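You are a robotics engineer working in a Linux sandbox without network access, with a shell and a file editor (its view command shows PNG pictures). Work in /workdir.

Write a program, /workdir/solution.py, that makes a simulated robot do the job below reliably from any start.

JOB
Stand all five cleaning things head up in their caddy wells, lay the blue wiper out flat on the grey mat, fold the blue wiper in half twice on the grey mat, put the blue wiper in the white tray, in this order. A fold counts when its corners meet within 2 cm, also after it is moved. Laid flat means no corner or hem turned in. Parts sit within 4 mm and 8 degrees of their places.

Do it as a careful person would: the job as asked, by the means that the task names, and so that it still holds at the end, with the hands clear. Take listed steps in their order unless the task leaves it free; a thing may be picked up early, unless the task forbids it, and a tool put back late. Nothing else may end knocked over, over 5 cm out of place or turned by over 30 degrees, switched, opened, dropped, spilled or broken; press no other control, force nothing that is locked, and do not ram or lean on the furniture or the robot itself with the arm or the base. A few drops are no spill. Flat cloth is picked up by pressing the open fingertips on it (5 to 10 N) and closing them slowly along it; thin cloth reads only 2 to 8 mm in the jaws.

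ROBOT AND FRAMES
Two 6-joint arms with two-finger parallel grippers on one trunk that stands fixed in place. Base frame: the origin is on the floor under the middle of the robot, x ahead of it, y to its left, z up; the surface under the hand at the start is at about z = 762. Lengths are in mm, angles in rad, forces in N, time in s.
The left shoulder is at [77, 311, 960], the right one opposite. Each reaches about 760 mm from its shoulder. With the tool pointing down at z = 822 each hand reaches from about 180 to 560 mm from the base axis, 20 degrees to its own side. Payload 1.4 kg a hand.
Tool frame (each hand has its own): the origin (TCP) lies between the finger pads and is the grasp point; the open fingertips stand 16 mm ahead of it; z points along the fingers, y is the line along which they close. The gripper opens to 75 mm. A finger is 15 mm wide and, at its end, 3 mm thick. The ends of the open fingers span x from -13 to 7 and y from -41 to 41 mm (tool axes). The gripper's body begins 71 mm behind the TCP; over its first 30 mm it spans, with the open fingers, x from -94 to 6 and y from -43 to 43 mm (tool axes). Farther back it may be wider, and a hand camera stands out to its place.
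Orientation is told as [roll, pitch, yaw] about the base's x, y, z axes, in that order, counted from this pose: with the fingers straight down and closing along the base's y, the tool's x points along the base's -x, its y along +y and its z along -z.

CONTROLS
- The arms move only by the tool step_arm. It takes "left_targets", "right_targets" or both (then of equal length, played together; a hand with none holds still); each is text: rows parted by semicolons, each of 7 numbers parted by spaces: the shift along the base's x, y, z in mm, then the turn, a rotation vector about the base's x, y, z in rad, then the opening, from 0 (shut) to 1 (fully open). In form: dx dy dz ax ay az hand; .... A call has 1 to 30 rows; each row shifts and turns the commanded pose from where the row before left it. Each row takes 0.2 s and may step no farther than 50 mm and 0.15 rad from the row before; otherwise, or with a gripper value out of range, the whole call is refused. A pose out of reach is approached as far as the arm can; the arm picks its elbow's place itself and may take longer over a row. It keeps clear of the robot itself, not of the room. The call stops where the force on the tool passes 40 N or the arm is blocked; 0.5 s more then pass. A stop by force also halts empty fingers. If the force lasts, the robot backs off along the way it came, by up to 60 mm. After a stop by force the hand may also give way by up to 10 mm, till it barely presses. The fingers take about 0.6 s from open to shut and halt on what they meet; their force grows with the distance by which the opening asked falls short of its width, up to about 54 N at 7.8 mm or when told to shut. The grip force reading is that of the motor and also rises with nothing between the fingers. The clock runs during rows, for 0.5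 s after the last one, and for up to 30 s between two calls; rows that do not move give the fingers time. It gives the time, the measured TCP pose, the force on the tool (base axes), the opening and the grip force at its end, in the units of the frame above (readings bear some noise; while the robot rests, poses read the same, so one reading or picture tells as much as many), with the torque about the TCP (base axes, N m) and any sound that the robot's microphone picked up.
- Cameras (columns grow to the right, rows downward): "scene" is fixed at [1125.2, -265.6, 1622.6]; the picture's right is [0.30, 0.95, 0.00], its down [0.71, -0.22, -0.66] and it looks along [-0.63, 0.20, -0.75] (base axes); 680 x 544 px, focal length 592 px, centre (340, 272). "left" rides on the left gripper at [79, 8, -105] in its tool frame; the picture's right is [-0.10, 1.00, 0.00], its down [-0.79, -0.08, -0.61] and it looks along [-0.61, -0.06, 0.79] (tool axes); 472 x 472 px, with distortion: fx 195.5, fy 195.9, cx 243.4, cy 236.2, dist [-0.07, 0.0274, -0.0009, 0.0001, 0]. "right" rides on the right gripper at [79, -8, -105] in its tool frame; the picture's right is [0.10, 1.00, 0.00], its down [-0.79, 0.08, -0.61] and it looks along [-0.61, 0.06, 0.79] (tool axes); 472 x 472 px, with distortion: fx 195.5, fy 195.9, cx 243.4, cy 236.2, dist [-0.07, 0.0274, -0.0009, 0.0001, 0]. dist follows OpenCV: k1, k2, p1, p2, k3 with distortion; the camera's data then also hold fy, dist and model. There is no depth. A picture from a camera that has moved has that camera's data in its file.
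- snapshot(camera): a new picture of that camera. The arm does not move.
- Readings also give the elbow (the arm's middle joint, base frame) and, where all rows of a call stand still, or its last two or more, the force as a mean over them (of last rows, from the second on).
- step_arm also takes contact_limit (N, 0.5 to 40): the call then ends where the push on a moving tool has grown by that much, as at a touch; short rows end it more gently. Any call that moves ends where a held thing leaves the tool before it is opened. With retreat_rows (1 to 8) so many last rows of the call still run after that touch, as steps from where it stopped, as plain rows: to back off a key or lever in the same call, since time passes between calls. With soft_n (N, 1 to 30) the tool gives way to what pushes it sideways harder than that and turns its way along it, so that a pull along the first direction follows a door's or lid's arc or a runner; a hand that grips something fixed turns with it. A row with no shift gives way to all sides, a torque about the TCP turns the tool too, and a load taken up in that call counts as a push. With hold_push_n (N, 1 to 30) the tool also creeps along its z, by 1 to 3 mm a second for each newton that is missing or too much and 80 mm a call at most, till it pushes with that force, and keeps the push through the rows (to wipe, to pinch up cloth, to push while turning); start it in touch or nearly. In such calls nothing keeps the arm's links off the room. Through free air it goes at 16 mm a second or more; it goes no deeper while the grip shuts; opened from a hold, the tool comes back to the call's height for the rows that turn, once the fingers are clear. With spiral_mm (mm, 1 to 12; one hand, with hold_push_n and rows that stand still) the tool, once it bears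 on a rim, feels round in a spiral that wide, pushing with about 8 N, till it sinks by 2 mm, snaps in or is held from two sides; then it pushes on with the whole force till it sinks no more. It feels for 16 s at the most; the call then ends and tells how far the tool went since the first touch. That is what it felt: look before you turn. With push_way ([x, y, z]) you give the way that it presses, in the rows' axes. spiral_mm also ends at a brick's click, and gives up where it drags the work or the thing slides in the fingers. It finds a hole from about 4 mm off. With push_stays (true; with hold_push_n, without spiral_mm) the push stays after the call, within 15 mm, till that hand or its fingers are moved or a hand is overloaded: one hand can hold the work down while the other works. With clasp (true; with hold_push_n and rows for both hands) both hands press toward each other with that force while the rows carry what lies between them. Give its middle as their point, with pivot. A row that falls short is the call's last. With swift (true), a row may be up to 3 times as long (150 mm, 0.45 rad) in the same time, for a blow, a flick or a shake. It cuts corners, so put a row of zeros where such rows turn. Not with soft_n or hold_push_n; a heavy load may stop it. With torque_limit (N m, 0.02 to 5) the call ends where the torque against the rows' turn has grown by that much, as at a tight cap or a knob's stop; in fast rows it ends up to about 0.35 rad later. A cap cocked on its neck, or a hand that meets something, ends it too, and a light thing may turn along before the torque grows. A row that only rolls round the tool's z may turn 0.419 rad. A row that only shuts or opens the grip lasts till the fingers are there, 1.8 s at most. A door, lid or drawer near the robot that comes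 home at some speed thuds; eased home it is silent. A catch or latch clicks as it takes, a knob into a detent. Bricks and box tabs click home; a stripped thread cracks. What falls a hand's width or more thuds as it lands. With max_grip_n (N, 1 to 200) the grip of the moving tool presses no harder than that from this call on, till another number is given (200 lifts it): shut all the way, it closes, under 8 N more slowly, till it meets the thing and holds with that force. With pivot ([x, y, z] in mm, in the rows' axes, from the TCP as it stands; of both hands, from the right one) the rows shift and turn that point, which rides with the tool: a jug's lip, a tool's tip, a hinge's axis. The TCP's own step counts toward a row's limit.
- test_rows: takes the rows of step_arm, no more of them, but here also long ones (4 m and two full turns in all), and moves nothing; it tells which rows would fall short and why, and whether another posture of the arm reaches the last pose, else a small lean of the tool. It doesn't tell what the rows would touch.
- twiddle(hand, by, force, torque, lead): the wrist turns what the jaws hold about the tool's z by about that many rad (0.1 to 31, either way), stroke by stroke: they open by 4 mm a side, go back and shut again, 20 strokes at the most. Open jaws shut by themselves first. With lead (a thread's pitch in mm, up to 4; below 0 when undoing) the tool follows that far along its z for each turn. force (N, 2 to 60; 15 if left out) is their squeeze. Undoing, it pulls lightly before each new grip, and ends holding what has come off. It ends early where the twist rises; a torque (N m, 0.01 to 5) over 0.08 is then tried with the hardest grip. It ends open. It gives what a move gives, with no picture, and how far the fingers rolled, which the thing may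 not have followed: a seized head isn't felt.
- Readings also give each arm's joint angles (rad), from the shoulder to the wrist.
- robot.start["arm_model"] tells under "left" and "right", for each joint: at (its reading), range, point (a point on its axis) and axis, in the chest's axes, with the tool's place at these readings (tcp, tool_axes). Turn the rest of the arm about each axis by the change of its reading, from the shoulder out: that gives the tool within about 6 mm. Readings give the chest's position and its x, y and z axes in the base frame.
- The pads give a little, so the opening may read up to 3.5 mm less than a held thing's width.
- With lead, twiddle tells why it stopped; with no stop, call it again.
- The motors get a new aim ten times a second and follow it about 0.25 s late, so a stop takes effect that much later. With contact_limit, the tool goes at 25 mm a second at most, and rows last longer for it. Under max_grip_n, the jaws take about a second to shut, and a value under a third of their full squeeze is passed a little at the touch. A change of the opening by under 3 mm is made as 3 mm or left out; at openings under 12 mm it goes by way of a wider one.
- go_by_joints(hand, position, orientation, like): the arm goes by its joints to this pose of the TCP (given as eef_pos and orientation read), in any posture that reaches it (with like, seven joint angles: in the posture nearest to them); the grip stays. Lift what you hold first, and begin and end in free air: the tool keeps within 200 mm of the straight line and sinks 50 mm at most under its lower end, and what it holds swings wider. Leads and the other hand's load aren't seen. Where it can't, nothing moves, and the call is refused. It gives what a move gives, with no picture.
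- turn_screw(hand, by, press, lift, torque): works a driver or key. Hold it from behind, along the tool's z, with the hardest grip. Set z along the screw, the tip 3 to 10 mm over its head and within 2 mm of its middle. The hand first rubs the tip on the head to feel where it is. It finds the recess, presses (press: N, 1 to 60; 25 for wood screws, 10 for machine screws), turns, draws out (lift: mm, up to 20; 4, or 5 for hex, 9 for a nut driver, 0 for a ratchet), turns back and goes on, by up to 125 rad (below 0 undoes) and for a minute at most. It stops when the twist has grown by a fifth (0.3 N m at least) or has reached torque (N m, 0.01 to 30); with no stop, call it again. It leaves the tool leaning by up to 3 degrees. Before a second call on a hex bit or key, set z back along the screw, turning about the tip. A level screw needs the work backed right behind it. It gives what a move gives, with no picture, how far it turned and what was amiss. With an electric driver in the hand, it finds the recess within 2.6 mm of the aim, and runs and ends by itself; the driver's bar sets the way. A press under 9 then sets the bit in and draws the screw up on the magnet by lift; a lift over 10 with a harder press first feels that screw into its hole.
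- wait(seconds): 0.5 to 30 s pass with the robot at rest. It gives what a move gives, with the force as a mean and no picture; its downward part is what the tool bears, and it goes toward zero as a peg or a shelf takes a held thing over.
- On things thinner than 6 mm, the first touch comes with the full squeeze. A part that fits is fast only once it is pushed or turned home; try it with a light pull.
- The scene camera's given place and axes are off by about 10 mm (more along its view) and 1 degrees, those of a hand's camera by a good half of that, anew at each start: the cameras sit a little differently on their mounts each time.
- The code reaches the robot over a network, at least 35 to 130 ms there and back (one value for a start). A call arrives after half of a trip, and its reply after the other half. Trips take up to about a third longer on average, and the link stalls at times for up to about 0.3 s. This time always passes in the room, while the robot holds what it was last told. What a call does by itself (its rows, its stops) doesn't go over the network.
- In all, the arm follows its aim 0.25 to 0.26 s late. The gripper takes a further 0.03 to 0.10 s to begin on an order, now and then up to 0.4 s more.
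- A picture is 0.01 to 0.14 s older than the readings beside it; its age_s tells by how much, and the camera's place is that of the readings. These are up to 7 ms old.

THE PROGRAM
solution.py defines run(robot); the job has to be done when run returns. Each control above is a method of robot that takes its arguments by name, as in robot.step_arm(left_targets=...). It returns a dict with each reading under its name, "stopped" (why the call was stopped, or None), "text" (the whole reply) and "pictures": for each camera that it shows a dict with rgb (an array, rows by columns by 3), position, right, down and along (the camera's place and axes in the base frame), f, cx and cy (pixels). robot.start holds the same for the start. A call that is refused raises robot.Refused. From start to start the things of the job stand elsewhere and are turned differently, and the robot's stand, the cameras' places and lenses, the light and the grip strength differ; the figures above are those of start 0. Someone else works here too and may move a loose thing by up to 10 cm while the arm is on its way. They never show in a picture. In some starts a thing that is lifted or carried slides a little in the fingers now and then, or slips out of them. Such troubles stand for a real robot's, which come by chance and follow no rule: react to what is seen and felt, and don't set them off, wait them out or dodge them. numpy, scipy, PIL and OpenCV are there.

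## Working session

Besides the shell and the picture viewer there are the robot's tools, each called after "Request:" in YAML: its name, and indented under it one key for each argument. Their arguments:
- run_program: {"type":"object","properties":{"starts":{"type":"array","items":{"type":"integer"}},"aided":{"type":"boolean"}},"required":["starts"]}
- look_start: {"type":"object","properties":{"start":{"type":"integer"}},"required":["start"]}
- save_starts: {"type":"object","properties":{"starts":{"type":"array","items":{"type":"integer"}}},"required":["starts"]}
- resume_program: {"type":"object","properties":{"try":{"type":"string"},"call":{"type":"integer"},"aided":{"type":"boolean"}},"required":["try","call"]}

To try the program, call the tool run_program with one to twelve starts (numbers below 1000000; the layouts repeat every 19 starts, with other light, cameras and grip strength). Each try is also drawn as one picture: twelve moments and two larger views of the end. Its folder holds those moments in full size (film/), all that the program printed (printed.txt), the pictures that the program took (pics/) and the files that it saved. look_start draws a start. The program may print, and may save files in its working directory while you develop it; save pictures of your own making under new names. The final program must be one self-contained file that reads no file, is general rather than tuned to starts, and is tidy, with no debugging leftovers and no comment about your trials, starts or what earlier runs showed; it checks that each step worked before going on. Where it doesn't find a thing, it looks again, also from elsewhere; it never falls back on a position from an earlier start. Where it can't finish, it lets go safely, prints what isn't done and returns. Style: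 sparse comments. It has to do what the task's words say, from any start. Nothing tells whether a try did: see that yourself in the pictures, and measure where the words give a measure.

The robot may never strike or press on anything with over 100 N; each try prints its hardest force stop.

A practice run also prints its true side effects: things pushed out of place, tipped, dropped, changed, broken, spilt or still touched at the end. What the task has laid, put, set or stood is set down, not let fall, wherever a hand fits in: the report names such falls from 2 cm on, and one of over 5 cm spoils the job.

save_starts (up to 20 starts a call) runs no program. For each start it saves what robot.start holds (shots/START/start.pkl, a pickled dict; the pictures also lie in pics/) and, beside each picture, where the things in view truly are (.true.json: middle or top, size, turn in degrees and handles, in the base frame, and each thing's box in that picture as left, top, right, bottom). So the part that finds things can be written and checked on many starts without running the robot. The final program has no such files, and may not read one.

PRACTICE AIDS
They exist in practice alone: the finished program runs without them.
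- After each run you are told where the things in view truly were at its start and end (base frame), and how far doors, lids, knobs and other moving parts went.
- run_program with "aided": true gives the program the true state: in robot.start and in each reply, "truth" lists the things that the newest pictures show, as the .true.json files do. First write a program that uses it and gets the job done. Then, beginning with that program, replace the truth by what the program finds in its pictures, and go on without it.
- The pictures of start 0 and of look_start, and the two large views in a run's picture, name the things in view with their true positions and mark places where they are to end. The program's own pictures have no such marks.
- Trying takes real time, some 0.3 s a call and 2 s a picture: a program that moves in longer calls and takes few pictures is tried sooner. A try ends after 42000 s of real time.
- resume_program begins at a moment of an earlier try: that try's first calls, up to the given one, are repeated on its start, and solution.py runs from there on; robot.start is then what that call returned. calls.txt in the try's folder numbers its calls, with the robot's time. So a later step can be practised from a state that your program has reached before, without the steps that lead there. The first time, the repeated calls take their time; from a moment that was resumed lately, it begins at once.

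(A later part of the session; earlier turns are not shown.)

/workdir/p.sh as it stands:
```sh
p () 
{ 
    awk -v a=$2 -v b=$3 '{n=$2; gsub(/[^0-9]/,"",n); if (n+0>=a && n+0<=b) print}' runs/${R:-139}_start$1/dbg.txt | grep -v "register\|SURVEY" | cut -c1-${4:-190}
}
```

```bash
cd /workdir && cat src/arm.py src/space.py; cat src/rig.py
```

```text
FINGERTIP, TIP = vec(5.1, 39.1, 16.0), vec(2, 0, 15)
# A finger is a triangular plate. Along the tool's z: its far edge and its half thickness.
FINGER = [(13.5, -9, 2), (8, -13, 2.5), (1, -19, 3.2), (-7, -26, 4.2), (-16, -35, 5.6), (-27, -48, 7.7),
          (-40, -66, 10.2), (-58, -94, 13.5)]
PALM = np.array(list(itertools.product((-95, -18), (-50, 50), (-62, -230))), float)


def hand_balls(gap):
    """Balls (x, y, z, radius) that fill the hand, in the tool frame."""
    balls = [(x, way * (gap / 2 + r), z, r) for z, edge, r in FINGER for way in (-1, 1)
             for x in np.linspace(edge + r, 7 - r, 5)]
    balls += [(x, y, -87, 18) for x in (-82, -57, -32, -8) for y in (-28, 0, 28)]
    balls += [(-44, 0, z, 31) for z in (-110, -140, -170, -200)]
    return np.array(balls + [(5, 0, -123, 7), (25, 0, -123, 7), (45, 0, -123, 7), (81, 0, -121, 23)], float)


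def finger_corners(gap, way):
    """Corners of a solid a little larger than one finger, in the tool frame."""
    sections = [(17.5, -6, 2)] + FINGER
    return np.array([(x, way * (gap / 2 + y), z) for z, edge, r in sections for x in (edge - 1, 9) for y in (-2, 2 * r + 2)])


class Arm:
    """One arm, with a model of how its true pose departs from the readings, learned from its camera."""

    # Joint offsets, base shift and turn, camera shift and turn, sag, play.
    USUAL = np.r_[np.zeros(10), np.radians(-0.6), np.zeros(7), np.radians([0.05, 0.08, 0.4, 0.21, 0.17])]
    DOUBT = np.r_[np.radians([0.5, 0.5, 0.8, 4, 3, 4]), 18, 10, 4, np.radians([0.25, 0.6, 1.2]),
                  4, 4, 9, np.radians([0.45] * 3), np.radians([0.03, 0.06, 0.2, 0.15, 0.12])]
    STIFFNESS = vec(80, 80, 80, 10, 10, 10)

    def __init__(self, start, side):
        self.side, self.sign = side, 1 if side == "left" else -1
        self.chain = Chain(start, side)
        self.error, self.doubt = self.USUAL.copy(), np.diag(self.DOUBT ** 2)
        self.sightings, self.tips = [], []
        self.opening, self.load = 1.0, np.zeros((0, 4))
        self.take(start)
        self.command = self.reading
        self.mount = inv(self.reading) @ View(start["pictures"][side]).told
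        self.calibrate()

    def take(self, reply):
        get = lambda key: np.array(reply[f"{self.side}_{key}"], float)
        self.reading = pose(get("eef_pos"), Rotation.from_euler("xyz", get("orientation")).as_matrix() @ TOOL_DOWN)
        self.joints = self.chain.inverse(self.reading)
        self.force, self.gap = get("contact_force"), float(get("finger_gap"))

    def slack(self, q, error):
        loads = self.chain.loads(q)
        slack = error[:6] + loads * np.r_[0, error[18:21], 0, 0]
        return slack + np.tanh(loads * 10) * np.r_[0, 0, 0, error[21:23], 0]

    def footing(self, error):
        return nudged(pose(self.chain.base), error[6:12]) @ pose(-self.chain.base)

    def tool_at(self, q, error=None):
        error = self.error if error is None else error
        return self.footing(error) @ self.chain.forward(q + self.slack(q, error))

    def true_mount(self, error=None):
        return self.mount @ nudged(np.eye(4), (self.error if error is None else error)[12:18])

    def joints_for(self, T):
        q = self.chain.inverse(inv(self.footing(self.error)) @ T)
        return q - self.slack(q - self.slack(q, self.error), self.error)

    def pushing(self, T, force, point=TIP):
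        """The aim at which the soft joints make the tool, held up at T, push with this force."""
        q = self.joints_for(T)
        tool, points, axes = self.chain.frames(q)
        torques = (np.cross(apply(tool, point) - points, force) * axes).sum(1) / 1000
        return T @ inv(self.tool_at(q)) @ self.tool_at(q + torques / self.STIFFNESS)

    def reaches(self, T, margin=0.04):
        return self.chain.margin(self.joints_for(np.asarray(T))) > margin

    def balls(self, T, gap=None):
        """Centres and radii of balls that fill the load, the hand and the arm at tool poses T."""
        hand = np.r_[self.load, hand_balls(self.gap if gap is None else gap)]
        T = np.asarray(T)
        points = self.chain.frames(self.joints_for(T))[1]
        links = [points[..., j, :] * (1 - f) + points[..., j + 1, :] * f for j in (1, 2) for f in (0.2, 0.4, 0.6, 0.8, 1)]
        links = np.stack(links + [points[..., 4, :], points[..., 0, :]], -2) + self.error[6:9]
        centres = hand[:, :3] @ np.swapaxes(T[..., :3, :3], -1, -2) + T[..., None, :3, 3]
        return np.concatenate([centres, links], -2), np.r_[hand[:, 3], [44] * 10, 60, 50]

    @property
    def pose(self):
        return self.tool_at(self.joints)

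    @property
    def aim(self):
        return self.tool_at(self.chain.inverse(self.command))

    @property
    def tip(self):
        return apply(self.pose, TIP)

    def camera_spread(self, q):
        camera = lambda error: self.tool_at(q, error) @ self.true_mount(error)
        now = camera(self.error)
        J = np.array([twist_between(now, camera(self.error + step)) for step in np.diag(self.DOUBT) * 0.01]).T
        J /= self.DOUBT * 0.01
        return J @ self.doubt @ J.T + spread_of(0.7, 0.15)

    def add_sighting(self, view, q):
        noise = spread_of(0.4, 0.1)
        values, vectors = np.linalg.eigh(view.info @ np.linalg.inv(np.eye(6) + noise @ view.info))
        self.sightings.append((q, view.pose, (vectors * np.sqrt(np.maximum(values, 0))).T))

    def add_fingertips(self, view):
        """Measures the points of the open fingers where they stand against the mat."""
        for way in (-1, 1):
            point = FINGERTIP * vec(1, way, 1)
            u, v = np.round(view.pixels(apply(inv(self.true_mount()), point))).astype(int)
            patch = view.image[v - 24:v + 25, u - 22:u + 23].mean(2)
            dark = cv2.resize(patch, None, fx=4, fy=4, interpolation=cv2.INTER_CUBIC) < 0.68 * np.median(patch[:8])
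            labels = ndimage.label(dark)[0]
            dark &= labels == np.bincount(labels[-1], dark[-1]).argmax()
            rows = np.flatnonzero(dark.any(1))
            if len(rows) and 8 < rows[0] < 170 and np.median(view.map("mat")[v - 24:v + 4, u - 22:u + 23]) > 0.7:
                columns = np.nonzero(dark[rows[0]:rows[0] + 8])[1]
                if np.ptp(columns) < 32 and not dark[:rows[0] + 12, [0, -1]].any():
                    apex = (vec(columns.mean(), rows[0] - 0.5) + 0.5) / 4 - 0.5 + (u - 22, v - 24)
                    self.tips.append((point, apex, view.pixels))

    def calibrate(self):
        # In the middle of its field the grasp point is read nearly right, however the hand is tilted.
        middle = tool_pose((400, 280 * self.sign, 850))
        blank = (self.chain.inverse(middle), np.eye(4), np.zeros((6, 6)))
        q, seen, roots = (np.array(column) for column in zip(blank, *self.sightings))
        near = lambda apex, reach: sum(norm(apex - tip[1]) < reach for tip in self.tips)
        agreeing = [tip for tip in self.tips if 2 * near(tip[1], 2) > near(tip[1], 55)]

        def misses(scaled):
            error = self.USUAL + scaled * self.DOUBT
            mount, tools = self.true_mount(error), self.tool_at(q, error)
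            cameras = tools @ mount
            turn = Rotation.from_matrix(cameras[:, :3, :3] @ seen[:, :3, :3].transpose(0, 2, 1)).as_rotvec()
            twist = np.c_[cameras[:, :3, 3] - seen[:, :3, 3], turn]
            tips = [(pixels(apply(inv(mount), point)) - apex) / 0.6 for point, apex, pixels in agreeing]
            return np.r_[(roots @ twist[..., None]).ravel(), np.ravel(tips), (tools[0] - middle)[:3, 3] / 6, scaled]

        first = (self.error - self.USUAL) / self.DOUBT
        fit = optimize.least_squares(misses, first, loss="soft_l1", f_scale=2.5, max_nfev=15)
        self.error = self.USUAL + fit.x * self.DOUBT
        self.doubt = np.linalg.inv(fit.jac.T @ fit.jac + 0.1 * np.eye(len(first))) * np.outer(self.DOUBT, self.DOUBT)
def apart(first, second):
    """Least distance between two arms' balls, for each of their poses."""
    (a, ra), (b, rb) = ((centres[..., radii > 3.5, :], radii[radii > 3.5]) for centres, radii in (first, second))
    squares = (a ** 2).sum(-1)[..., None] + (b ** 2).sum(-1)[..., None, :] - 2 * a @ np.swapaxes(b, -1, -2)
    return (np.sqrt(np.maximum(squares, 0)) - ra[:, None] - rb).min((-1, -2))


def nearness(balls, solid):
    centres, radii = balls
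    near = np.linalg.norm(centres - solid.pose[:3, 3], axis=-1) < radii + solid.shape.length + solid.shape.radius + 40
    gap = np.full(near.shape, 200.0)
    gap[near] = solid.gap(centres[near])
    return (gap - radii).min(-1)


def room(balls, solids):
    """Least distance of the balls from the robot's trunk and these bodies, for each pose."""
    centres, radii = balls
    gaps = [(BEAM.gap(centres[..., :-12, :]) - radii[:-12]).min(-1) - 8, BEAM.gap(centres[..., -13, :]) - 48]
    return np.min(gaps + [nearness(balls, solid) for solid in solids], 0)


def level(v):
    return np.asarray(v) * vec(1, 1, 0)


def tip_of(T):
    return T[..., :3, :3] @ TIP + T[..., :3, 3]


def at_tip(tip, R):
    """Tool poses of orientation R that have the fingertips at this point."""
    place = tip - R[..., :3, :3] @ TIP
    T = np.zeros(place.shape[:-1] + (4, 4))
    T[..., :3, :3], T[..., :3, 3], T[..., 3, 3] = R[..., :3, :3], place, 1
    return T


def leaned(arm, path, about=None, margin=0.1):
    """The poses, leaned outward no more than the arm's reach asks; about one of the tool's axes, if that is given."""
    path = np.reshape(path, (-1, 4, 4))
    tips = tip_of(path)
    axes = np.cross(unit(level(tips - arm.chain.base)), Z) if about is None else -path[:, :3, :3] @ about

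    def by(leans):
        turned = Rotation.from_rotvec((axes * leans[..., None]).reshape(-1, 3)).as_matrix()
        return at_tip(tips, turned.reshape(leans.shape + (3, 3)) @ path[:, :3, :3])

    leans = np.arange(0, 1.5, 0.05)
    margins = arm.chain.margin(arm.joints_for(by(np.tile(leans[:, None], len(path)))))
    least = leans[(np.minimum(margins, margin) - leans[:, None] * 1e-3).argmax(0)]
    if len(path) > 2:
        least[:-1] = ndimage.uniform_filter1d(ndimage.maximum_filter1d(least, 3), 3)[:-1]
    return by(least)
class Trouble(Exception):
    """Something that the current step can't cope with."""


def between(A, B, count):
    twist = twist_between(A, B)
    return [nudged(A, twist * (k + 1) / count) for k in range(count)]


def steps_for(A, B, speed):
    twist = twist_between(A, B)
    return max(1, int(np.ceil(max(norm(twist[:3]) / speed, norm(twist[3:]) * 335 / speed))))


def find_square(view, colour, half, z):
    """Pose of the level rectangle of this colour that stands out best from the table."""
    cell, best = 6.0, (-1.0, None)
    ticks = np.arange(-150, 151) * cell
    for yaw in np.radians(np.arange(-45, 45, 5)):
        frame = pose((450, 0, z), rot(yaw * Z))
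        points = apply(frame, np.stack(np.meshgrid(ticks, ticks, [0], indexing="ij"), -1)[:, :, 0])
        own, table = (view.evidence(points, name)[0] for name in (colour, "table"))
        inner, outer = (tuple(np.round(2 * (np.array(half)[::-1] + more) / cell).astype(int) | 1) for more in (-3, 20))
        total = lambda image, size: cv2.boxFilter(image, -1, size, normalize=False, borderType=cv2.BORDER_CONSTANT)
        ring = (total(table - own, outer) - total(table - own, inner)) / (np.prod(outer) - np.prod(inner))
        score = (total(own - table, inner) / np.prod(inner) + ring) / 2
        at = np.unravel_index(score.argmax(), score.shape)
        if score[at] > best[0]:
            best = (float(score[at]), pose(points[at], frame[:3, :3]))
    return best[1]


def rest_pose(arm, eye):
    """The pose beside the robot in which the arm hides the least of the table from this eye."""
    sights = unit(np.array(list(itertools.product(range(250, 701, 50), range(-300, 251, 50), [TABLE]))) - eye)
    poses = [tool_pose(level(arm.chain.base) + reach * heading(way) + 1010 * Z, way - 0.1 * arm.sign, 0.15, way)
             for reach, way in zip((232, 232, 380, 380), arm.sign * vec(0.6, 1.0, 1.4, 1.8))]
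    centres, radii = arm.balls(poses)
    hides = np.linalg.norm(np.cross((centres - eye)[:, :, None], sights), axis=-1) < radii[:, None] + 15
    return poses[hides.any(1).sum(1).argmin()]


class Rig:
    """The robot: motion in true poses, and pictures with true camera poses."""

    def __init__(self, robot):
        self.robot = robot
        self.arms = {side: Arm(robot.start, side) for side in SIDES}
        self.left, self.right = self.arms["left"], self.arms["right"]
        self.gains = {camera: vec(1.06, 1, 1) for camera in ("scene", *SIDES)}
        self.rests = {arm: rest_pose(arm, vec(*robot.start["pictures"]["scene"]["position"])) for arm in self.arms.values()}
        self.scene_pose = self.mat = None
        self.solids = {}
        self.reply = robot.start

    def other(self, arm):
        return self.right if arm is self.left else self.left

    def note(self, reply):
        self.reply = reply
        for arm in self.arms.values():
            arm.take(reply)

    def wait(self, seconds):
        self.note(self.robot.wait(seconds=seconds))

    def play(self, paths, openings=None, **options):
        """Plays one row for each true pose; False if the robot stopped or fell short."""
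        count = max(len(path) for path in paths.values())
        commands, grips = {}, {}
        for arm, path in paths.items():
            path = np.array(list(path) + [path[-1]] * (count - len(path)))
            joints = arm.joints_for(path)
            if (arm.chain.margin(joints) < min(-0.03, arm.chain.margin(arm.joints) - 0.03)).any():
                raise Trouble(f"a move lies beyond the {arm.side} arm's reach")
            commands[arm] = arm.chain.forward(joints)
            grips[arm] = np.broadcast_to((openings or {}).get(arm, arm.opening), count)
        rows = {arm: [] for arm in paths}
        for k in range(count):
            before = {arm: commands[arm][k - 1] if k else arm.command for arm in paths}
            parts = max(steps_for(before[arm], commands[arm][k], 49) for arm in paths)
            for arm in paths:
                twist = twist_between(before[arm], commands[arm][k]) / parts
                twist[np.abs(twist) < vec(*[0.02] * 3, *[1e-4] * 3)] = 0
                rows[arm] += [np.r_[twist, grips[arm][k]]] * parts
        for first in range(0, len(rows[arm]), 30):
            batch = {arm: rows[arm][first:first + 30] for arm in paths}
            text = {arm.side + "_targets": ";".join(" ".join(f"{v:.5f}" for v in row) for row in batch[arm]) for arm in paths}
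            self.note(self.robot.step_arm(**text, **options))
            stopped = self.reply["stopped"] or any("out of reach" in key for key in self.reply)
            for arm in paths:
                arm.opening = batch[arm][-1][6]
                for row in batch[arm]:
                    arm.command = nudged(arm.command, row[:6])
                trace(self, arm, batch[arm], options)  #DBG
                if stopped:
                    arm.command = arm.reading
                if stopped and np.ptp(grips[arm]):
                    arm.opening = min(1.0, arm.gap / 75)
            if stopped:
                log("stopped", self.reply["stopped"], [self.reply[key] for key in self.reply if "out of reach" in key])  #DBG
                return False
        return True

    def plan(self, goals, speed, starts=None):
        """Straight moves, together, through one pose or a list of poses for each arm."""
        stops = {arm: [starts[arm] if starts else arm.aim, *np.reshape(goal, (-1, 4, 4))] for arm, goal in goals.items()}
        paths = {arm: [] for arm in goals}
        for k in range(1, len(next(iter(stops.values())))):
            count = max(steps_for(way[k - 1], way[k], speed) for way in stops.values())
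            for arm, way in stops.items():
                paths[arm] += between(way[k - 1], way[k], count)
        return paths

    def move(self, goals, speed, **options):
        return self.play(self.plan(goals, speed), **options)

    def clearance(self, paths, gap=None, skip=()):
        """For each row, the least distance of the moving arms from the things, the trunk and each other."""
        solids = [body for name, body in self.solids.items() if name not in skip]
        balls = {arm: arm.balls(paths[arm], gap) if arm in paths else arm.balls([arm.aim]) for arm in self.arms.values()}
        return np.min([apart(*balls.values()) - 10] + [room(balls[arm], solids) for arm in paths], 0)

    def allows(self, paths, margin=6, **options):
        STATE["asked"] = (self, paths, options)  #DBG
        return all(arm.reaches(path, 0.02).all() for arm, path in paths.items()) and self.clearance(paths, **options).min() > margin

    def travel(self, arm, goal, opening=None):
        """Swings the arm to a pose, over or round what is in the way."""
        if arm.tip[2] < TABLE + 35:
            self.play({arm: leaned(arm, between(arm.aim, shifted(arm.aim, 60 * Z), 3))})
        start, gap = arm.aim, max(arm.gap, 75 * (opening or 0))
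        lowest = lambda path: np.min((lambda centres, radii: centres[..., 2] - radii)(*arm.balls(path, gap)), -1)
        floor = min(TABLE + 80, lowest([start, goal]).min() - 3)
        ends = self.clearance({arm: [start, goal]}, gap)
        if ends[1] < -4:
            raise Trouble(f"there is no room for the {arm.side} arm")
        raised = lambda T, z, aside=0: leaned(arm, shifted(T, vec(0, aside * arm.sign, max(0, z - T[2, 3]))))[0]
        ways = [[]] + [[raised(start, z, aside), raised(goal, z, aside)] for aside in (0, 70) for z in (860, 920, 980, 1040)]
        ways += [[raised(start, z), self.rests[arm], raised(goal, z)] for z in (920, 1020)]
        for margin in (min(25, ends.min() - 3), min(8, ends.min() - 5)):
            for way in ways:
                stops = [start, *way, goal]
                path = np.concatenate([self.joint_path(arm, a, b) for a, b in zip(stops, stops[1:])])
                if self.allows({arm: path}, margin, gap=gap) and lowest(path).min() > floor:
                    finished = self.play({arm: path}, None if opening is None else {arm: opening})
                    if finished or not self.reply["stopped"] and norm(arm.tip - tip_of(goal)) < 20:
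                        return
                    raise Trouble(f"the {arm.side} arm was stopped on its way")
        raise Trouble(f"there is no free way for the {arm.side} arm")

    def settle(self, goals, within=1.2, tries=3):
        """Aims beyond the goals by what the joints' friction holds the tools back."""
        for _ in range(tries):
            misses = {arm: level(tip_of(goal) - arm.tip) for arm, goal in goals.items()}
            aims = {arm: [shifted(arm.aim, miss)] for arm, miss in misses.items()
                    if within < norm(miss) < 15 and arm.reaches(shifted(arm.aim, miss), -0.025)}
            if not aims:
                break
            self.play(aims)

    def joint_path(self, arm, start, goal, speed=42):
        first, last = arm.joints_for(np.array([start, goal]))
        rough = arm.tool_at(np.linspace(first, last, 7))
        count = max(steps_for(a, b, speed / 6) for a, b in zip(rough, rough[1:]))
        return arm.tool_at(np.linspace(first, last, count + 1)[1:])

    def grip(self, openings, rows=1, **options):
        still = {arm: [arm.aim] * rows for arm in openings}
        ramps = {arm: np.linspace(arm.opening, value, rows + 1)[1:] for arm, value in openings.items()}
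        return self.play(still, ramps, **options)

    def look(self, camera):
        picture = self.robot.snapshot(camera=camera)["pictures"][camera]
        view = View(picture, self.gains[camera])
        view.name = camera
        if camera in self.arms:
            arm = self.arms[camera]
            view.pose = arm.pose @ arm.true_mount()
            for corners in (PALM, finger_corners(arm.gap, -1), finger_corners(arm.gap, 1)):
                view.cover(apply(arm.pose, corners))
        elif self.scene_pose is not None:
            view.pose = self.scene_pose
        for arm in self.arms.values():
            if arm.side != camera and self.scene_pose is not None:
                view.cover_balls(*arm.balls(arm.pose))
        record(self, view, picture)  #DBG
        return view

    def balance(self, view):
        ticks = np.linspace(-0.9, 0.9, 25)
        points = apply(self.mat.pose, np.stack(np.meshgrid(*np.outer(MAT_HALF, ticks), [0]), -1).reshape(-1, 3))
        pixels = view.project(points)
        colours = view.sample(pixels[view.shows(pixels)])
        colours = colours[likeness(colours, "white") > 0.1]
        if len(colours) > 40:
            grey = np.median(colours, 0)
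            self.gains[view.name] = self.gains[view.name] * (140 if view.name == "scene" else grey[1]) / grey

    def find_mat(self):
        """Finds the mat, which then is the landmark for all cameras."""
        view = self.look("scene")
        self.mat = Body(MAT, find_square(view, "white", MAT_HALF, MAT_TOP))
        self.balance(view)
        view, fits = self.look("scene"), []
        for shift in (0, 35 * X, -35 * X, 35 * Y, -35 * Y):
            mat = Body(MAT, shifted(self.mat.pose, shift), spread_of((15, 15, 0.01), (0.001, 0.001, 4)))
            view.pose, view.spread = view.told, spread_of(10, 0.7)
            align([view], [mat], (14, 8, 4, 2, 2))
            fits.append((mat.share, mat.pose, view.pose))
            if mat.share > 0.75:
                break
        share, self.mat.pose, place = max(fits, key=lambda fit: fit[0])
        log("mat share %.2f" % share, len(fits))  #DBG
        self.scene_pose = place if share > 0.5 else None
        return share > 0.5

    def learn(self, arm):
        """Takes a picture with the hand's camera and improves the arm's model from the mat in it."""
        view = self.look(arm.side)
        self.register(arm, view)
        return view

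    def register(self, arm, view):
        told, spread, wide = view.pose, arm.camera_spread(arm.joints), spread_of(25, 4)
        doubt = np.sqrt(np.diag(spread))
        starts = [(told, spread, 4 + 3 * doubt[:3].max() + 630 * doubt[3:].max()), (told, wide, 28)]
        if not arm.sightings:
            starts += [(shifted(told, self.mat.pose[:3, 3] - find_square(view, "white", MAT_HALF, MAT_TOP)[:3, 3]), wide, 40)]
        found = share = 0
        for view.pose, view.spread, reach in starts:
            align([view], [self.mat], [r for r in (40, 28, 18, 12, 8, 5) if r <= reach] + [3, 2, 2])
            if self.mat.found > 1.12 * found:
                found, share, best = self.mat.found, self.mat.share, (view.pose, view.info)
            if share > 0.88:
                break
        view.pose, view.spread = told, None
        log("register", arm.side, "found %.0f share %.2f" % (found, share), found and twist_between(told, best[0]) * vec(1, 1, 1, 57.3, 57.3, 57.3))  #DBG
        if found < 50 or share < 0.5:
            return False
        view.pose, view.info = best
        if not self.left.sightings + self.right.sightings:
            # The hand knows its place better than the scene camera knows the mat's.
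            shift = level((arm.reading - view.pose @ inv(arm.mount))[:3, 3])
            view.pose, self.mat.pose, self.scene_pose = (shifted(T, shift) for T in (view.pose, self.mat.pose, self.scene_pose))
        arm.add_sighting(view, arm.joints)
        arm.calibrate()
        return True

    def calibrate(self, arm):
        """Shows the mat to the hand's camera from several postures."""
        centre, side = self.mat.pose[:3, 3], arm.sign
        looks = [(-20, 20, 235, 0.0, 0.15, 0.0), (10, 110, 200, -0.9, 0.3, -0.6), (30, -40, 180, 0.7, 0.35, 0.0),
                 (110, 90, 190, -1.5, 0.55, 0.0), (-70, 120, 170, -0.5, 0.5, -1.6), (-60, 10, 240, 0.2, 0.55, 0.2),
                 (-40, 170, 230, -1.3, 0.3, 1.0), (230, 30, 155, -0.3, 0.45, -0.3)]
        for x, y, z, yaw, lean, way in looks:
            place = centre + vec(x, y * side, z)
            place[0] = max(place[0], 350)
            for back in range(0, 300, 15):
                goal = tool_pose(place - back * unit((place - arm.chain.base) * vec(1, 1, 0)), yaw * side, lean, way * side)
                if arm.reaches(goal, 0.08):
                    self.play({arm: self.joint_path(arm, arm.aim, goal)}, {arm: 1.0})
                    self.wait(0.5)
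                    view = self.look(arm.side)
                    if self.register(arm, view):
                        if len(arm.sightings) == 1:
                            self.balance(view)
                        arm.add_fingertips(view)
                    break
        if len(arm.sightings) < 3:
            raise Trouble(f"the {arm.side} hand's camera could not be calibrated on the mat")
        arm.calibrate()

    def park(self, *arms):
        for arm in arms or sorted(self.arms.values(), key=lambda arm: arm.tip[0]):
            if norm(twist_between(arm.aim, self.rests[arm])) > 5:
                self.travel(arm, self.rests[arm])
```

```bash
cd /workdir && source p.sh; p 178 335 400 200; echo; grep -n "meet" runs/139_start178/trace.txt | head -5; grep -h "would meet" runs/13[5-9]_*/dbg.txt runs/127_*/dbg.txt | cut -c1-200 | sort | uniq -c | sort -rn | head -20
```

```text
[556 #338] refined [array([ 0.1, -2. ,  0. ]), array([-0.2,  0.1,  0. ])]
[561 #342] pressed right [-3.1 -2.   1. ] [-2.4 -1.1  7.9]
[561 #342] pressed left [ 1.2 -1.1  0.6] [ 0.6 -0.4 10.8]
[566 #346] lifted right GAP 1.8
[566 #347] lifted left GAP 1.8
[572 #350] span 266 [ 2.9 -2.8  1.7] [1.1 3.  0.4]
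[572 #351] NOTE brush 0 [242.  24. 132.] -0.0
[582 #353] stopped None ["row 14 (row 14: the arm would meet the robot's body; short by 10.0 mm and 0.052 rad)"]
[583 #354] stopped None ["row 1 (row 1: the arm would meet the robot's body; short by 5.0 mm and 0.017 rad)"]
[584 #355] stopped None ["row 1 (row 1: the arm would meet the robot's body; short by 7.0 mm and 0.017 rad)"]
[584 #355] TROUBLE SETBACK the arms were stopped with the blue wiper r reach 0.06 43/44 j5 beam 29 room 29 alcohol dispenser; l reach 0.18 9/44 j3 beam 60 room 60 alcohol dispenser apart 72
[598 #362] NOTE hems [1.2, 8.1]
[598 #362] CHOICE hem [2 1] [2. 1.]
[606 #366] refined [array([ 5.4, -0.2,  0. ]), array([3.7, 0.9, 0. ])]
[611 #370] pressed right [-0.5  0.4  1.4] [-2.  -2.5  9.7]
[611 #370] pressed left [ 0.3 -0.1  0.4] [-0.5 -0.3  8.6]
[616 #374] lifted right GAP 1.8
[616 #375] lifted left GAP 1.5
[623 #379] span 225 [-0.1 -3.8 -0.7] [0.6 5.7 1.2]
[632 #382] stopped None ["row 9 (row 9: the arm can't take that pose from this posture; short by 10.0 mm and 0.0 rad)"]
[647 #392] CHOICE drag [1] [78.]
[653 #394] refined [array([ 0.9, 23.5,  0. ])]
[657 #396] pressed right [  4.8 -19.4   1.3] [-2.5 -1.8 11.2]
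[667 #400] lifted right GAP 2.0

      1 [875 #498] stopped None ['row 7 (row 7: the arm would meet the other arm; short by 7.0 mm and 0.017 rad)']
      1 [722 #420] stopped None ['row 28 (row 28: the arm would meet the other arm; short by 23.0 mm and 0.07 rad)']
      1 [595 #335] stopped None ["row 1 (row 1: the arm would meet the robot's body; short by 26.0 mm and 0.052 rad)"]
      1 [591 #331] stopped None ["row 1 (row 1: the arm would meet the robot's body; short by 40.0 mm and 0.122 rad)"]
      1 [590 #330] stopped None ["row 1 (row 1: the arm would meet the robot's body; short by 38.0 mm and 0.122 rad)"]
      1 [589 #329] stopped None ["row 1 (row 1: the arm would meet the robot's body; short by 39.0 mm and 0.122 rad)"]
      1 [588 #328] stopped None ["row 7 (row 7: the arm would meet the robot's body; short by 5.0 mm and 0.017 rad)"]
      1 [584 #355] stopped None ["row 1 (row 1: the arm would meet the robot's body; short by 7.0 mm and 0.017 rad)"]
      1 [583 #354] stopped None ["row 1 (row 1: the arm would meet the robot's body; short by 5.0 mm and 0.017 rad)"]
      1 [582 #353] stopped None ["row 14 (row 14: the arm would meet the robot's body; short by 10.0 mm and 0.052 rad)"]
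      1 [559 #338] stopped None ["row 1 (row 1: the arm would meet the robot's body; short by 26.0 mm and 0.07 rad)"]
      1 [558 #337] stopped None ["row 1 (row 1: the arm would meet the robot's body; short by 27.0 mm and 0.07 rad)"]
      1 [557 #336] stopped None ["row 1 (row 1: the arm would meet the robot's body; short by 35.0 mm and 0.087 rad)"]
      1 [555 #335] stopped None ["row 5 (row 5: the arm would meet the robot's body; short by 9.0 mm and 0.017 rad)"]
      1 [380 #228] stopped None ["row 1 (row 1: the arm would meet the robot's body; short by 12.0 mm and 0.035 rad)"]
      1 [379 #227] stopped None ["row 1 (row 1: the arm would meet the robot's body; short by 16.0 mm and 0.052 rad)"]
      1 [378 #226] stopped None ["row 1 (row 1: the arm would meet the robot's body; short by 20.0 mm and 0.07 rad)"]
      1 [377 #225] stopped None ["row 6 (row 6: the arm would meet the robot's body; short by 6.0 mm and 0.017 rad)"]
      1 [373 #228] stopped None ["row 1 (row 1: the arm would meet the robot's body; short by 10.0 mm and 0.035 rad)"]
      1 [372 #227] stopped None ["row 1 (row 1: the arm would meet the robot's body; short by 13.0 mm and 0.035 rad)"]
```

```bash
cd /workdir && cat src/kin.py src/models.py; cat src/debug.py
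```

```text
def turns(axis, angles):
    """Rotation matrices about one axis for an array of angles."""
    K = np.cross(np.eye(3), axis)
    angles = np.asarray(angles, float)[..., None, None]
    return np.eye(3) + np.sin(angles) * K + (1 - np.cos(angles)) * (K @ K)


class Chain:
    """Kinematics of an arm with a base turn, three parallel joints and two crossing wrist joints."""

    JOINTS = [0, 1, 3, 4, 5, 6]

    def __init__(self, start, side):
        model = start["arm_model"][side]
        chest = pose(start["chest position"])
        pick = lambda key: np.array(model[key], float)[self.JOINTS]
        self.at, self.range = pick("at"), pick("range")
        self.point, self.axis = apply(chest, pick("point")), unit(pick("axis"))
        R = Rotation.from_matrix(np.array(model["tool_axes"], float).T).as_matrix()
        self.tool = chest @ pose(model["tcp"], R)
        self.base = self.point[0]
        self.outward = np.cross(self.axis[1], Z)
        wrist = self.point[4] + self.axis[4] * ((self.point[5] - self.point[4]) @ self.axis[4])
        self.wrist = apply(inv(self.tool), wrist)
        self.links = self.in_plane(np.array([*self.point[1:4], wrist]))

    def in_plane(self, points):
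        """Height plus i times reach: a turn of the parallel joints is then a complex factor."""
        return points[..., 2] + 1j * ((points - self.base) @ self.outward)

    def frames(self, q):
        """Tool pose, joint points and joint axes for joint angles (..., 6)."""
        q = np.asarray(q, float)
        R, t = np.broadcast_to(np.eye(3), q.shape[:-1] + (3, 3)), np.zeros(3)
        points, axes = [], []
        for j in range(6):
            points.append(R @ self.point[j] + t)
            axes.append(R @ self.axis[j])
            R = R @ turns(self.axis[j], q[..., j] - self.at[j])
            t = points[j] - R @ self.point[j]
        T = np.zeros(q.shape[:-1] + (4, 4))
        T[..., :3, :3], T[..., :3, 3], T[..., 3, 3] = R, t, 1
        return T @ self.tool, np.stack(points, -2), np.stack(axes, -2)

    def forward(self, q):
        return self.frames(q)[0]

    def inverse(self, T):
        """Joint angles (elbow up) for tool poses (..., 4, 4); beyond its reach the elbow's is far out of range."""
        R = T[..., :3, :3]
        wrist = R @ self.wrist + T[..., :3, 3] - self.base
        swing = wrap(np.arctan2(wrist[..., 1], wrist[..., 0]) - bearing(self.outward))
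        M = turns(Z, -swing) @ R @ self.tool[:3, :3].T
        across, fifth, sixth = self.axis[1], self.axis[4], self.axis[5]
        aim = M @ sixth
        slope, level = across @ np.cross(fifth, sixth), across @ sixth
        sway = np.arcsin(np.clip(aim @ across * np.sign(slope), -1, 1)) - np.arctan(level / slope)
        flat = lambda v: v[..., 2] + 1j * (v @ self.outward)
        pitch = np.angle(flat(aim) / flat(turns(fifth, sway) @ sixth))
        spun = np.swapaxes(turns(across, pitch) @ turns(fifth, sway), -1, -2) @ M @ fifth
        roll = np.arctan2(spun @ np.cross(sixth, fifth), spun @ fifth)
        upper, fore, last = np.diff(self.links)
        span = (wrist[..., 2] + self.base[2] + 1j * np.hypot(wrist[..., 0], wrist[..., 1])
                - last * np.exp(1j * pitch) - self.links[0])
        cosine = (np.abs(span) ** 2 - abs(upper) ** 2 - abs(fore) ** 2) / (2 * abs(upper) * abs(fore))
        elbow = np.arccos(np.clip(cosine, -1, 1)) - np.angle(fore / upper)
        shoulder = np.angle(span / (upper + fore * np.exp(1j * elbow)))
        q = self.at + np.stack([swing * self.axis[0, 2], shoulder, elbow - np.clip(cosine - 1, 0, 0.2) * 5,
                                pitch - shoulder - elbow, sway, roll], -1)
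        middle = self.range.mean(1)
        return middle + wrap(q - middle)

    def margin(self, q):
        """How far the joints are from their ends; a nearly straight elbow counts as one."""
        low = self.range[:, 0] + vec(0, 0, 0.25, 0, 0.1, 0)
        high = self.range[:, 1] - vec(0, 0, 0, 0, 0.1, 0)
        return np.minimum(q - low, high - q).min(-1)

    def loads(self, q):
        """Rough gravity torques on the joints, N m."""
        T, points, axes = self.frames(q)
        hand = T[..., :3, :3] @ vec(-45, 0, -90) + T[..., :3, 3]
        centres = np.concatenate([(points[..., 1:5, :] + points[..., 2:6, :]) / 2, hand[..., None, :]], -2)
        weights = vec(11.8, 8.8, 4.4, 3.9, 6.9) * (np.arange(1, 6) >= np.arange(6)[:, None])
        moments = weights @ centres - weights.sum(1)[:, None] * points
        return (np.cross(moments, -Z) * axes).sum(-1) / 1000
TABLE, MAT_TOP, RAIL = 760.0, 761.2, 10.0
MAT_HALF = vec(195.3, 200.3)
CADDY_HALF, CADDY_TOP = (106.0, 29.0), 35.7
# Each well's place along the caddy and its half size.
WELLS = {"alcohol dispenser": (-76.0, 22.5), "swab tube": (-24.0, 15.5), "flux pen": (14.0, 7.9),
         "board brush": (48.0, (10.7, 6.7)), "gel bottle": (86.0, 11.7)}
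SHAPES = {
    "alcohol dispenser": Shape([(0, 34.7, 22.2, 22.2, "white"), (34.7, 60.3, 22, 22, "green"),
                                (60.3, 64, 22.2, 22.2, "white"), (64, 72, 22.2, 15, "white"),
                                (72, 86, 14, 14, None), (86, 92, 15, 18, None)]),
    "swab tube": Shape([(0, 35, 15, 15, "frosted"), (35, 67.8, 15.2, 15.2, "orange"), (67.8, 71, 15, 15, None),
                        (71, 85, 15.5, 15.5, "orange")]),
    "flux pen": Shape([(0.5, 88.3, 7.5, 7.5, "yellow"), (88.3, 119, 7.5, 6.7, "black")]),
    "board brush": Shape([(0, 98, (10, 5), (10, 5), "black"), (98, 109.5, (10, 5), (10, 5), None),
                          (109.5, 128, (9.3, 5), (9.3, 5), "bristle")]),
    "gel bottle": Shape([(0, 32.7, 11, 11, "blue"), (32.7, 54.9, 11.3, 11.3, "white"), (54.9, 62.7, 11, 8.3, "blue"),
                         (62.7, 73.2, 6.7, 6.7, "white"), (73.2, 88, 3, 2, None)]),
}


def mat_shape():
    shape = Shape([(-2, 0, MAT_HALF, MAT_HALF, None)], step=9, beside="table")
    shape.add_rim(shape.ring(MAT_HALF, 0), "mat")
    return shape


def caddy_shape():
    shape = Shape([(0, CADDY_TOP, CADDY_HALF, CADDY_HALF, None)], step=4)
    shape.add_rim(shape.ring(CADDY_HALF, CADDY_TOP), "slate")
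    for place, half in WELLS.values():
        shape.add_rim(Shape([(0, 1, half, half, None)]).ring(half, CADDY_TOP) + place * X, "slate", hole=True)
    return shape


MAT, CADDY = mat_shape(), caddy_shape()
TRAY = Shape([(0, 25, (109, 109), (110, 110), "tray")], step=8, hollow=Shape([(-50, 80, (102, 102), (102, 102), None)]))
REST = Shape([(0, RAIL + 3, (41, 31), (41, 31), None)], hollow=Shape([(-50, 80, (90, 20), (90, 20), None)]))
BEAM = Body(Shape([(0, 62, (160, 434), (160, 434), None)]), pose((0, 0, 794)))
import pickle, sys, os, base64, zlib
np.set_printoptions(precision=1, suppress=True, linewidth=200)
LOG = []
STATE = {}
def log(*a):
    with open("dbg.txt", "a") as f:
        print("[%.0f #%d]" % (STATE["rig"].reply.get("t", 0), STATE["rig"].robot.n) if "rig" in STATE else "", *a, file=f)
class Spy:
    def __init__(s, robot):
        s.r = robot; s.start = robot.start; s.Refused = robot.Refused; s.truth = robot.start.get("truth"); s.n = 0
    def __getattr__(s, name):
        f = getattr(s.r, name)
        def call(**k):
            r = f(**k); s.n += 1
            if name == "snapshot": s.truth = r.get("truth")
            return r
        return call
def record(rig, view, picture):
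    STATE["rig"] = rig
    view.number = rig.robot.n
    LOG.append(dict(n=rig.robot.n, cam=view.name, view=view, lens={k: v for k, v in picture.items() if k != "rgb"}, gain=rig.gains[view.name].copy(),
                    truth=rig.robot.truth, tools={s: a.pose for s, a in rig.arms.items()}, gaps={s: a.gap for s, a in rig.arms.items()},
                    joints={s: a.joints for s, a in rig.arms.items()}, t=rig.reply.get("t"), tag=STATE.get("tag")))
    for e in LOG[-12:-11]:
        if "view" in e: e["pose"] = e.pop("view").pose
def dump(rig, **more):
    out = [{**{k: v for k, v in e.items() if k != "view"}, **({"pose": e["view"].pose} if "view" in e else {})} for e in LOG]
    arms = {s: dict(error=a.error, doubt=a.doubt, mount=a.mount, tips=[t[:2] for t in a.tips], sightings=a.sightings) for s, a in rig.arms.items()}
    start = {k: v for k, v in rig.robot.start.items() if k != "pictures"}
    pickle.dump(dict(log=out, arms=arms, mat=rig.mat.pose if rig.mat else None, scene=rig.scene_pose, start=start, gains=rig.gains, **more), open("log.pkl", "wb"))
def truth(rig, name):
    return next((t for t in rig.robot.truth or [] if name in t["name"]), None)
def checkpoint(rig, name, **more):
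    """Saves what a resumed run needs."""
    st = STATE.get("start") or rig.robot.start
    start = {k: v for k, v in st.items() if k not in ("pictures", "text")}
    start["pictures"] = {c: {**p, "rgb": np.zeros((4, 4, 3), np.uint8)} for c, p in st["pictures"].items()}
    arms = {s: dict(error=a.error, doubt=a.doubt, sightings=a.sightings, tips=[t[:2] for t in a.tips], opening=a.opening, command=a.command) for s, a in rig.arms.items()}
    pickle.dump(dict(n=rig.robot.n, t=rig.reply.get('t', 0), start=start, arms=arms, mat=rig.mat.pose, scene=rig.scene_pose, gains=rig.gains, solids={n: b.pose for n, b in rig.solids.items()}, more=more), open(f"cp_{rig.robot.n:04d}_{name}.pkl", "wb"))
def restore(robot):
    Ds = [pickle.loads(zlib.decompress(base64.b64decode(r))) for r in RESUME]
    D = min(Ds, key=lambda D: sum(norm(np.array(D['start']['arm_model'][s]['tcp']) * 0 + D['arms'][s]['command'][:3, 3] - robot.start[s + '_eef_pos']) for s in SIDES) + 10 * abs(D.get('t', 0) - robot.start['t']))
    spy = Spy(robot); now = spy.start; spy.start = STATE["start"] = D["start"]; spy.n = D["n"]
    rig = Rig(spy); STATE["rig"] = rig
    rig.mat, rig.scene_pose, rig.gains = Body(MAT, D["mat"]), D["scene"], D["gains"]
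    rig.solids = {n: Body({**SHAPES, 'caddy': CADDY, 'tray': TRAY, 'rest': REST}[n], T) for n, T in D.get('solids', {}).items()}
    rig.note(now)
    for s, a in rig.arms.items():
        a.__dict__.update(D["arms"][s]); v = View(D["start"]["pictures"][s]); a.tips = [(*t, v.pixels) for t in a.tips]
    return rig, D["more"]
def fixed(rig, p):
    c = np.array(next(t for t in rig.robot.start['truth'] if t['name'] == 'grey mat')['top']); c[2] = MAT_TOP
    return apply(rig.mat.pose @ inv(pose(c)), p)
def own_corners(rig):
    t = truth(rig, 'blue wiper')
    return t and fixed(rig, np.array(t['own_corners']))
def report(w):
    t = truth(w.rig, 'blue wiper'); S = w.sheet
    if not t: return log('SURVEY area %.2f' % (S.area / SIDE ** 2), np.hstack(S.misfit(SIDE, SIDE)).round())
    c = STATE['own'] = own_corners(w.rig); d = np.linalg.norm(c[:, None] - c, axis=2); q = S.quad()
    log('SURVEY open', t['lies_open'], 'area %.2f' % (S.area / SIDE ** 2), 'misfit', np.hstack(S.misfit(SIDE, SIDE)).round(), 'quad', np.linalg.norm(q - np.roll(q, 1, 0), axis=1).round(),
        'D', d[np.triu_indices(4, 1)].round(), 'z', (c[:, 2] - MAT_TOP).round(), 'top', t['top_z'])
def miss_of(w):
    if 'own' not in STATE: return ''
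    return np.linalg.norm(w.sheet.quad()[:, None] - STATE['own'], axis=2).min(1).round()
def pairs(w, tag):
    c = own_corners(w.rig)
    if c is None: return log('PAIRS', tag, 'unseen')
    d = np.linalg.norm(c[:, None] - c, axis=2)[np.triu_indices(4, 1)]; e = np.linalg.norm((c[:, None] - c)[..., :2], axis=2)[np.triu_indices(4, 1)]
    log('PAIRS', tag, d[d < 100].round(), 'xy', e[d < 100].round(), 'rel', (c - vec(*c[0, :2], MAT_TOP)).round().astype(int).tolist())
def judge(w, what, *points):
    LOG[-1].setdefault('marks', []).extend(points)
    if 'own' in STATE:
        d = np.linalg.norm((np.array(points)[:, None] - STATE['own'])[..., :2], axis=2); log('CHOICE', what, d.argmin(1), d.min(1).round())
def why():
    if 'asked' not in STATE: return ''
    rig, paths, o = STATE['asked']; b = {a: a.balls(np.array(paths[a]) if a in paths else [a.aim], o.get('gap')) for a in rig.arms.values()}; out = []
    for a, p in paths.items():
        q = a.joints_for(np.array(p)); m = a.chain.margin(q); j = np.minimum(q - a.chain.range[:, 0] - vec(0, 0, .25, 0, .1, 0), a.chain.range[:, 1] - q)[m.argmin()].argmin()
        near = min((room(b[a], [s]).min(), n) for n, s in rig.solids.items())
        out.append('%s reach %.2f %d/%d j%d beam %.0f room %.0f %s' % (a.side[0], m.min(), m.argmin(), len(m), j, room(b[a], []).min(), *near))
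    return '; '.join(out) + ' apart %.0f' % apart(*b.values()).min()
RESUME = None
def compare(rig, tag, name, b, *more):
    t = truth(rig, name)
    if b is None: return log(tag, name, 'NONE')
    LOG[-1].setdefault('bodies', {})[name] = b.pose
    d = '' if not t else '%s tilt %.0f/%.0f' % (apply(b.pose, t['size'][2] / 2 * Z) - fixed(rig, np.array(t['centre'])), np.degrees(np.arccos(b.pose[2, 2])), t['tilt'])
    log(tag, name.split()[-1][:3], 's%.2f f%.0f u%.2f' % (b.share, b.found, b.support), d, *more)
def seats(rig):
    T = {}
    for e in LOG[-6:]: T.update({t['name']: t for t in e['truth'] or []})
    if 'cleaning caddy' not in T: return
    c = T['cleaning caddy']; C = pose(c['centre'], rot(np.radians(c['yaw']) * Z)); out = []
    for n in SHAPES:
        t = next((t for k, t in T.items() if n in k), None)
        out.append(n.split()[1][:3] + (' ?' if not t else ' %s t%.0f' % ((apply(inv(C), t['centre']) - vec(WELLS[n][0], 0, t['size'][2] / 2 - 18)).round().astype(int).tolist(), t['tilt'])))
    log('SEATS', *out)
def trace(rig, arm, rows, o):
    with open('trace.txt', 'a') as f:
        q = arm.chain.inverse(arm.command)
        print('#%d %.1f %s n%d' % (rig.robot.n, rig.reply['t'], arm.side[0], len(rows)), 'd', np.sum(rows, 0)[:3], 'lag', (arm.command - arm.reading)[:3, 3], 'q', np.degrees(q - arm.joints).round(2).tolist(), 'F', arm.force, o or '', rig.reply['stopped'] or '', file=f)
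CAP, CYCLE = 1800, 1000
class Late(Exception): pass
def late():
    if STATE["rig"].reply["t"] > CAP: raise Late
```

```bash
cd /workdir && ls runs/139_start178 | head -30; sed -n 352,356p runs/139_start178/calls.txt | cut -c1-400; grep -E "^#35[2-5] " runs/139_start178/trace.txt; cat build.py; cat src/exp_b.py; cat src/geom.py | head -80
```

```text
calls.txt
cp_0054_cal.pkl
cp_0063_found.pkl
cp_0094_stowed.pkl
cp_0118_stowed.pkl
cp_0141_stowed.pkl
cp_0164_stowed.pkl
cp_0189_found.pkl
cp_0212_stowed.pkl
cp_0221_found.pkl
cp_0244_stowed.pkl
cp_0253_found.pkl
cp_0253_stage0.pkl
cp_0255_spread.pkl
cp_0298_spread.pkl
cp_0326_spread.pkl
cp_0334_stage1.pkl
cp_0361_stage0.pkl
cp_0362_spread.pkl
cp_0392_spread.pkl
cp_0420_spread.pkl
cp_0463_spread.pkl
cp_0505_spread.pkl
cp_0621_spread.pkl
cp_0688_spread.pkl
cp_0723_spread.pkl
cp_0743_spread.pkl
cp_0754_spread.pkl
cp_0765_spread.pkl
cp_0776_spread.pkl
352 578.7 s step_arm
353 582.2 s step_arm
354 583.0 s step_arm
355 583.8 s step_arm
356 585.0 s step_arm
#352 578.7 r n30 d [101.2 112.7 -69.7] lag [ 2.3 -3.6  1.6] q [-0.18, -0.16, 0.49, -1.04, 0.92, -0.66] F [ 0.6  1.9 -0.6]  
#352 578.7 l n30 d [ 67.8  97.  -72.2] lag [-3.4  3.7  4. ] q [0.09, -1.12, 0.98, -0.08, 1.3, 0.46] F [ 4.1 -2.2 -0.3]  
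#353 582.2 r n14 d [-134.6  -17.6  -80.1] lag [-10.9  -6.1  -6.9] q [-0.41, 0.88, 2.21, -1.83, -2.38, 0.97] F [-0.2  1.3 -1.2]  
#353 582.2 l n14 d [-140.5  -16.   -79.9] lag [-4.6  6.5  0.6] q [0.04, -0.45, 0.82, 0.26, 1.51, 0.34] F [ 0.8 -0.3  1.2]  
#354 583.0 r n2 d [-10.9  -6.1  -6.9] lag [-10.6  -6.8  -7. ] q [-0.34, 0.84, 2.23, -1.71, -1.96, 1.07] F [ 1.   1.8 -0.6]  
#354 583.0 l n2 d [-4.6  6.5  0.6] lag [-11.8   2.1  -2.8] q [1.43, -0.31, 1.71, -0.08, 1.53, 1.44] F [ 0.  -2.9 -1.2]  
#355 583.8 r n2 d [-10.6  -6.8  -7. ] lag [-10.2  -7.2  -6.8] q [-0.39, 0.91, 2.24, -1.91, -1.92, 1.03] F [0.7 3.3 0.5]  
#355 583.8 l n2 d [-11.8   2.1  -2.8] lag [-14.    0.7  -4.1] q [1.79, 0.11, 2.65, -2.06, 1.41, 1.69] F [-0.7 -2.7 -1.7]  
import sys,re,base64,zlib,glob
# build.py main.py [final | checkpoint-file]: concatenates the parts
parts=open('/workdir/parts.txt').read().split()
final=len(sys.argv)>2 and sys.argv[2]=='final'
txt=[open(f'/workdir/src/{p}.py').read().rstrip('\n') for p in parts if not(final and p=='debug')]+[open(sys.argv[1]).read().rstrip('\n')]
s='\n\n\n'.join(txt)+'\n'
if final: s=''.join(l for l in s.splitlines(True) if '#DBG' not in l)
elif len(sys.argv)>2:
    fs=[sorted(glob.glob(g))[-1] for g in sys.argv[2:]]; print('resume from',fs)
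    s=s.replace('RESUME = None','RESUME = %r'%[base64.b64encode(zlib.compress(open(f,'rb').read())) for f in fs])
open('/workdir/solution.py','w').write(s); compile(s,'solution.py','exec')
def run(robot):
    rig, more = restore(robot); w = Folder(rig); w.__dict__.update(more)
    def show(tag):
        STATE["tag"] = "film"; rig.wait(1.0); rig.look("left"); rig.look("scene"); c = own_corners(rig)
        log("NOTE", tag, [(p - (w.left.tip if p[1] > c[:, 1].mean() else w.right.tip)).round().astype(int).tolist() for p in c], round(norm(w.left.tip - w.right.tip)))
    def hold(lean, tilt, span):
        w.carry({arm: at_tip(middle + arm.sign * span / 2 * Y, rot(-tilt * Y) @ tool_pose((0, 0, 0), -np.pi / 2, lean, -arm.sign * np.pi / 2)[:3, :3]) for arm in w.holds})
    try:
        w.survey(); w.examine(w.sheet.quad())
        w.take(lambda sheet: w.across(sheet, 0.507), w.sideways)
        x, y, _ = (w.left.tip + w.right.tip) / 2
        middle = vec(x, min(y, 45), MAT_TOP + 160); s0 = norm(w.left.tip - w.right.tip)
        hold(0, 0, s0); show("slack")
        span = w.tighten(SIDE - 42) + 5
        for lean, tilt in ((0, 0), (-0.15, 0), (0, 0.7), (0, 0), (0.3, 0)):
            try: hold(lean, tilt, span); show((lean, tilt))
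            except Trouble as t: log("TROUBLE", t, why())
    except Trouble as t: log("TROUBLE", t, why())
    dump(rig)
import functools
import itertools
from collections import namedtuple
from contextlib import suppress

import cv2
import numpy as np
from scipy import ndimage, optimize
from scipy.spatial.transform import Rotation

X, Y, Z = np.eye(3)
TOOL_DOWN = np.diag([-1.0, 1.0, -1.0])
SIDES = ("left", "right")


def vec(*values):
    return np.array(values, float)


def norm(v):
    return float(np.linalg.norm(v))


def unit(v):
    v = np.asarray(v, float)
    return v / np.maximum(np.linalg.norm(v, axis=-1, keepdims=True), 1e-9)


def rot(rotvec):
    return cv2.Rodrigues(np.asarray(rotvec, float))[0]


def rotvec(R):
    return Rotation.from_matrix(R[:3, :3]).as_rotvec()


def wrap(angle):
    return (angle + np.pi) % (2 * np.pi) - np.pi


def heading(angle):
    return vec(np.cos(angle), np.sin(angle), 0)


def bearing(v):
    return float(np.arctan2(v[1], v[0]))


def pose(p=(0, 0, 0), R=None):
    T = np.eye(4)
    T[:3, 3] = p
    if R is not None:
        T[:3, :3] = R
    return T


def inv(T):
    return pose(-T[:3, :3].T @ T[:3, 3], T[:3, :3].T)


def apply(T, points):
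    return np.asarray(points, float) @ T[:3, :3].T + T[:3, 3]


def shifted(T, shift):
    return pose(T[:3, 3] + shift, T[:3, :3])


def nudged(T, twist):
    """T shifted by twist[:3] and turned about its own origin by twist[3:]."""
    return pose(T[:3, 3] + twist[:3], rot(twist[3:]) @ T[:3, :3])


def twist_between(A, B):
    return np.r_[B[:3, 3] - A[:3, 3], rotvec(B[:3, :3] @ A[:3, :3].T)]


def tool_pose(p, yaw=0.0, lean=0.0, way=0.0):
    """Fingers down, turned by yaw, then leaned so that they point toward the heading `way`."""
    return pose(p, rot(lean * np.cross(heading(way), Z)) @ rot(yaw * Z) @ TOOL_DOWN)
```

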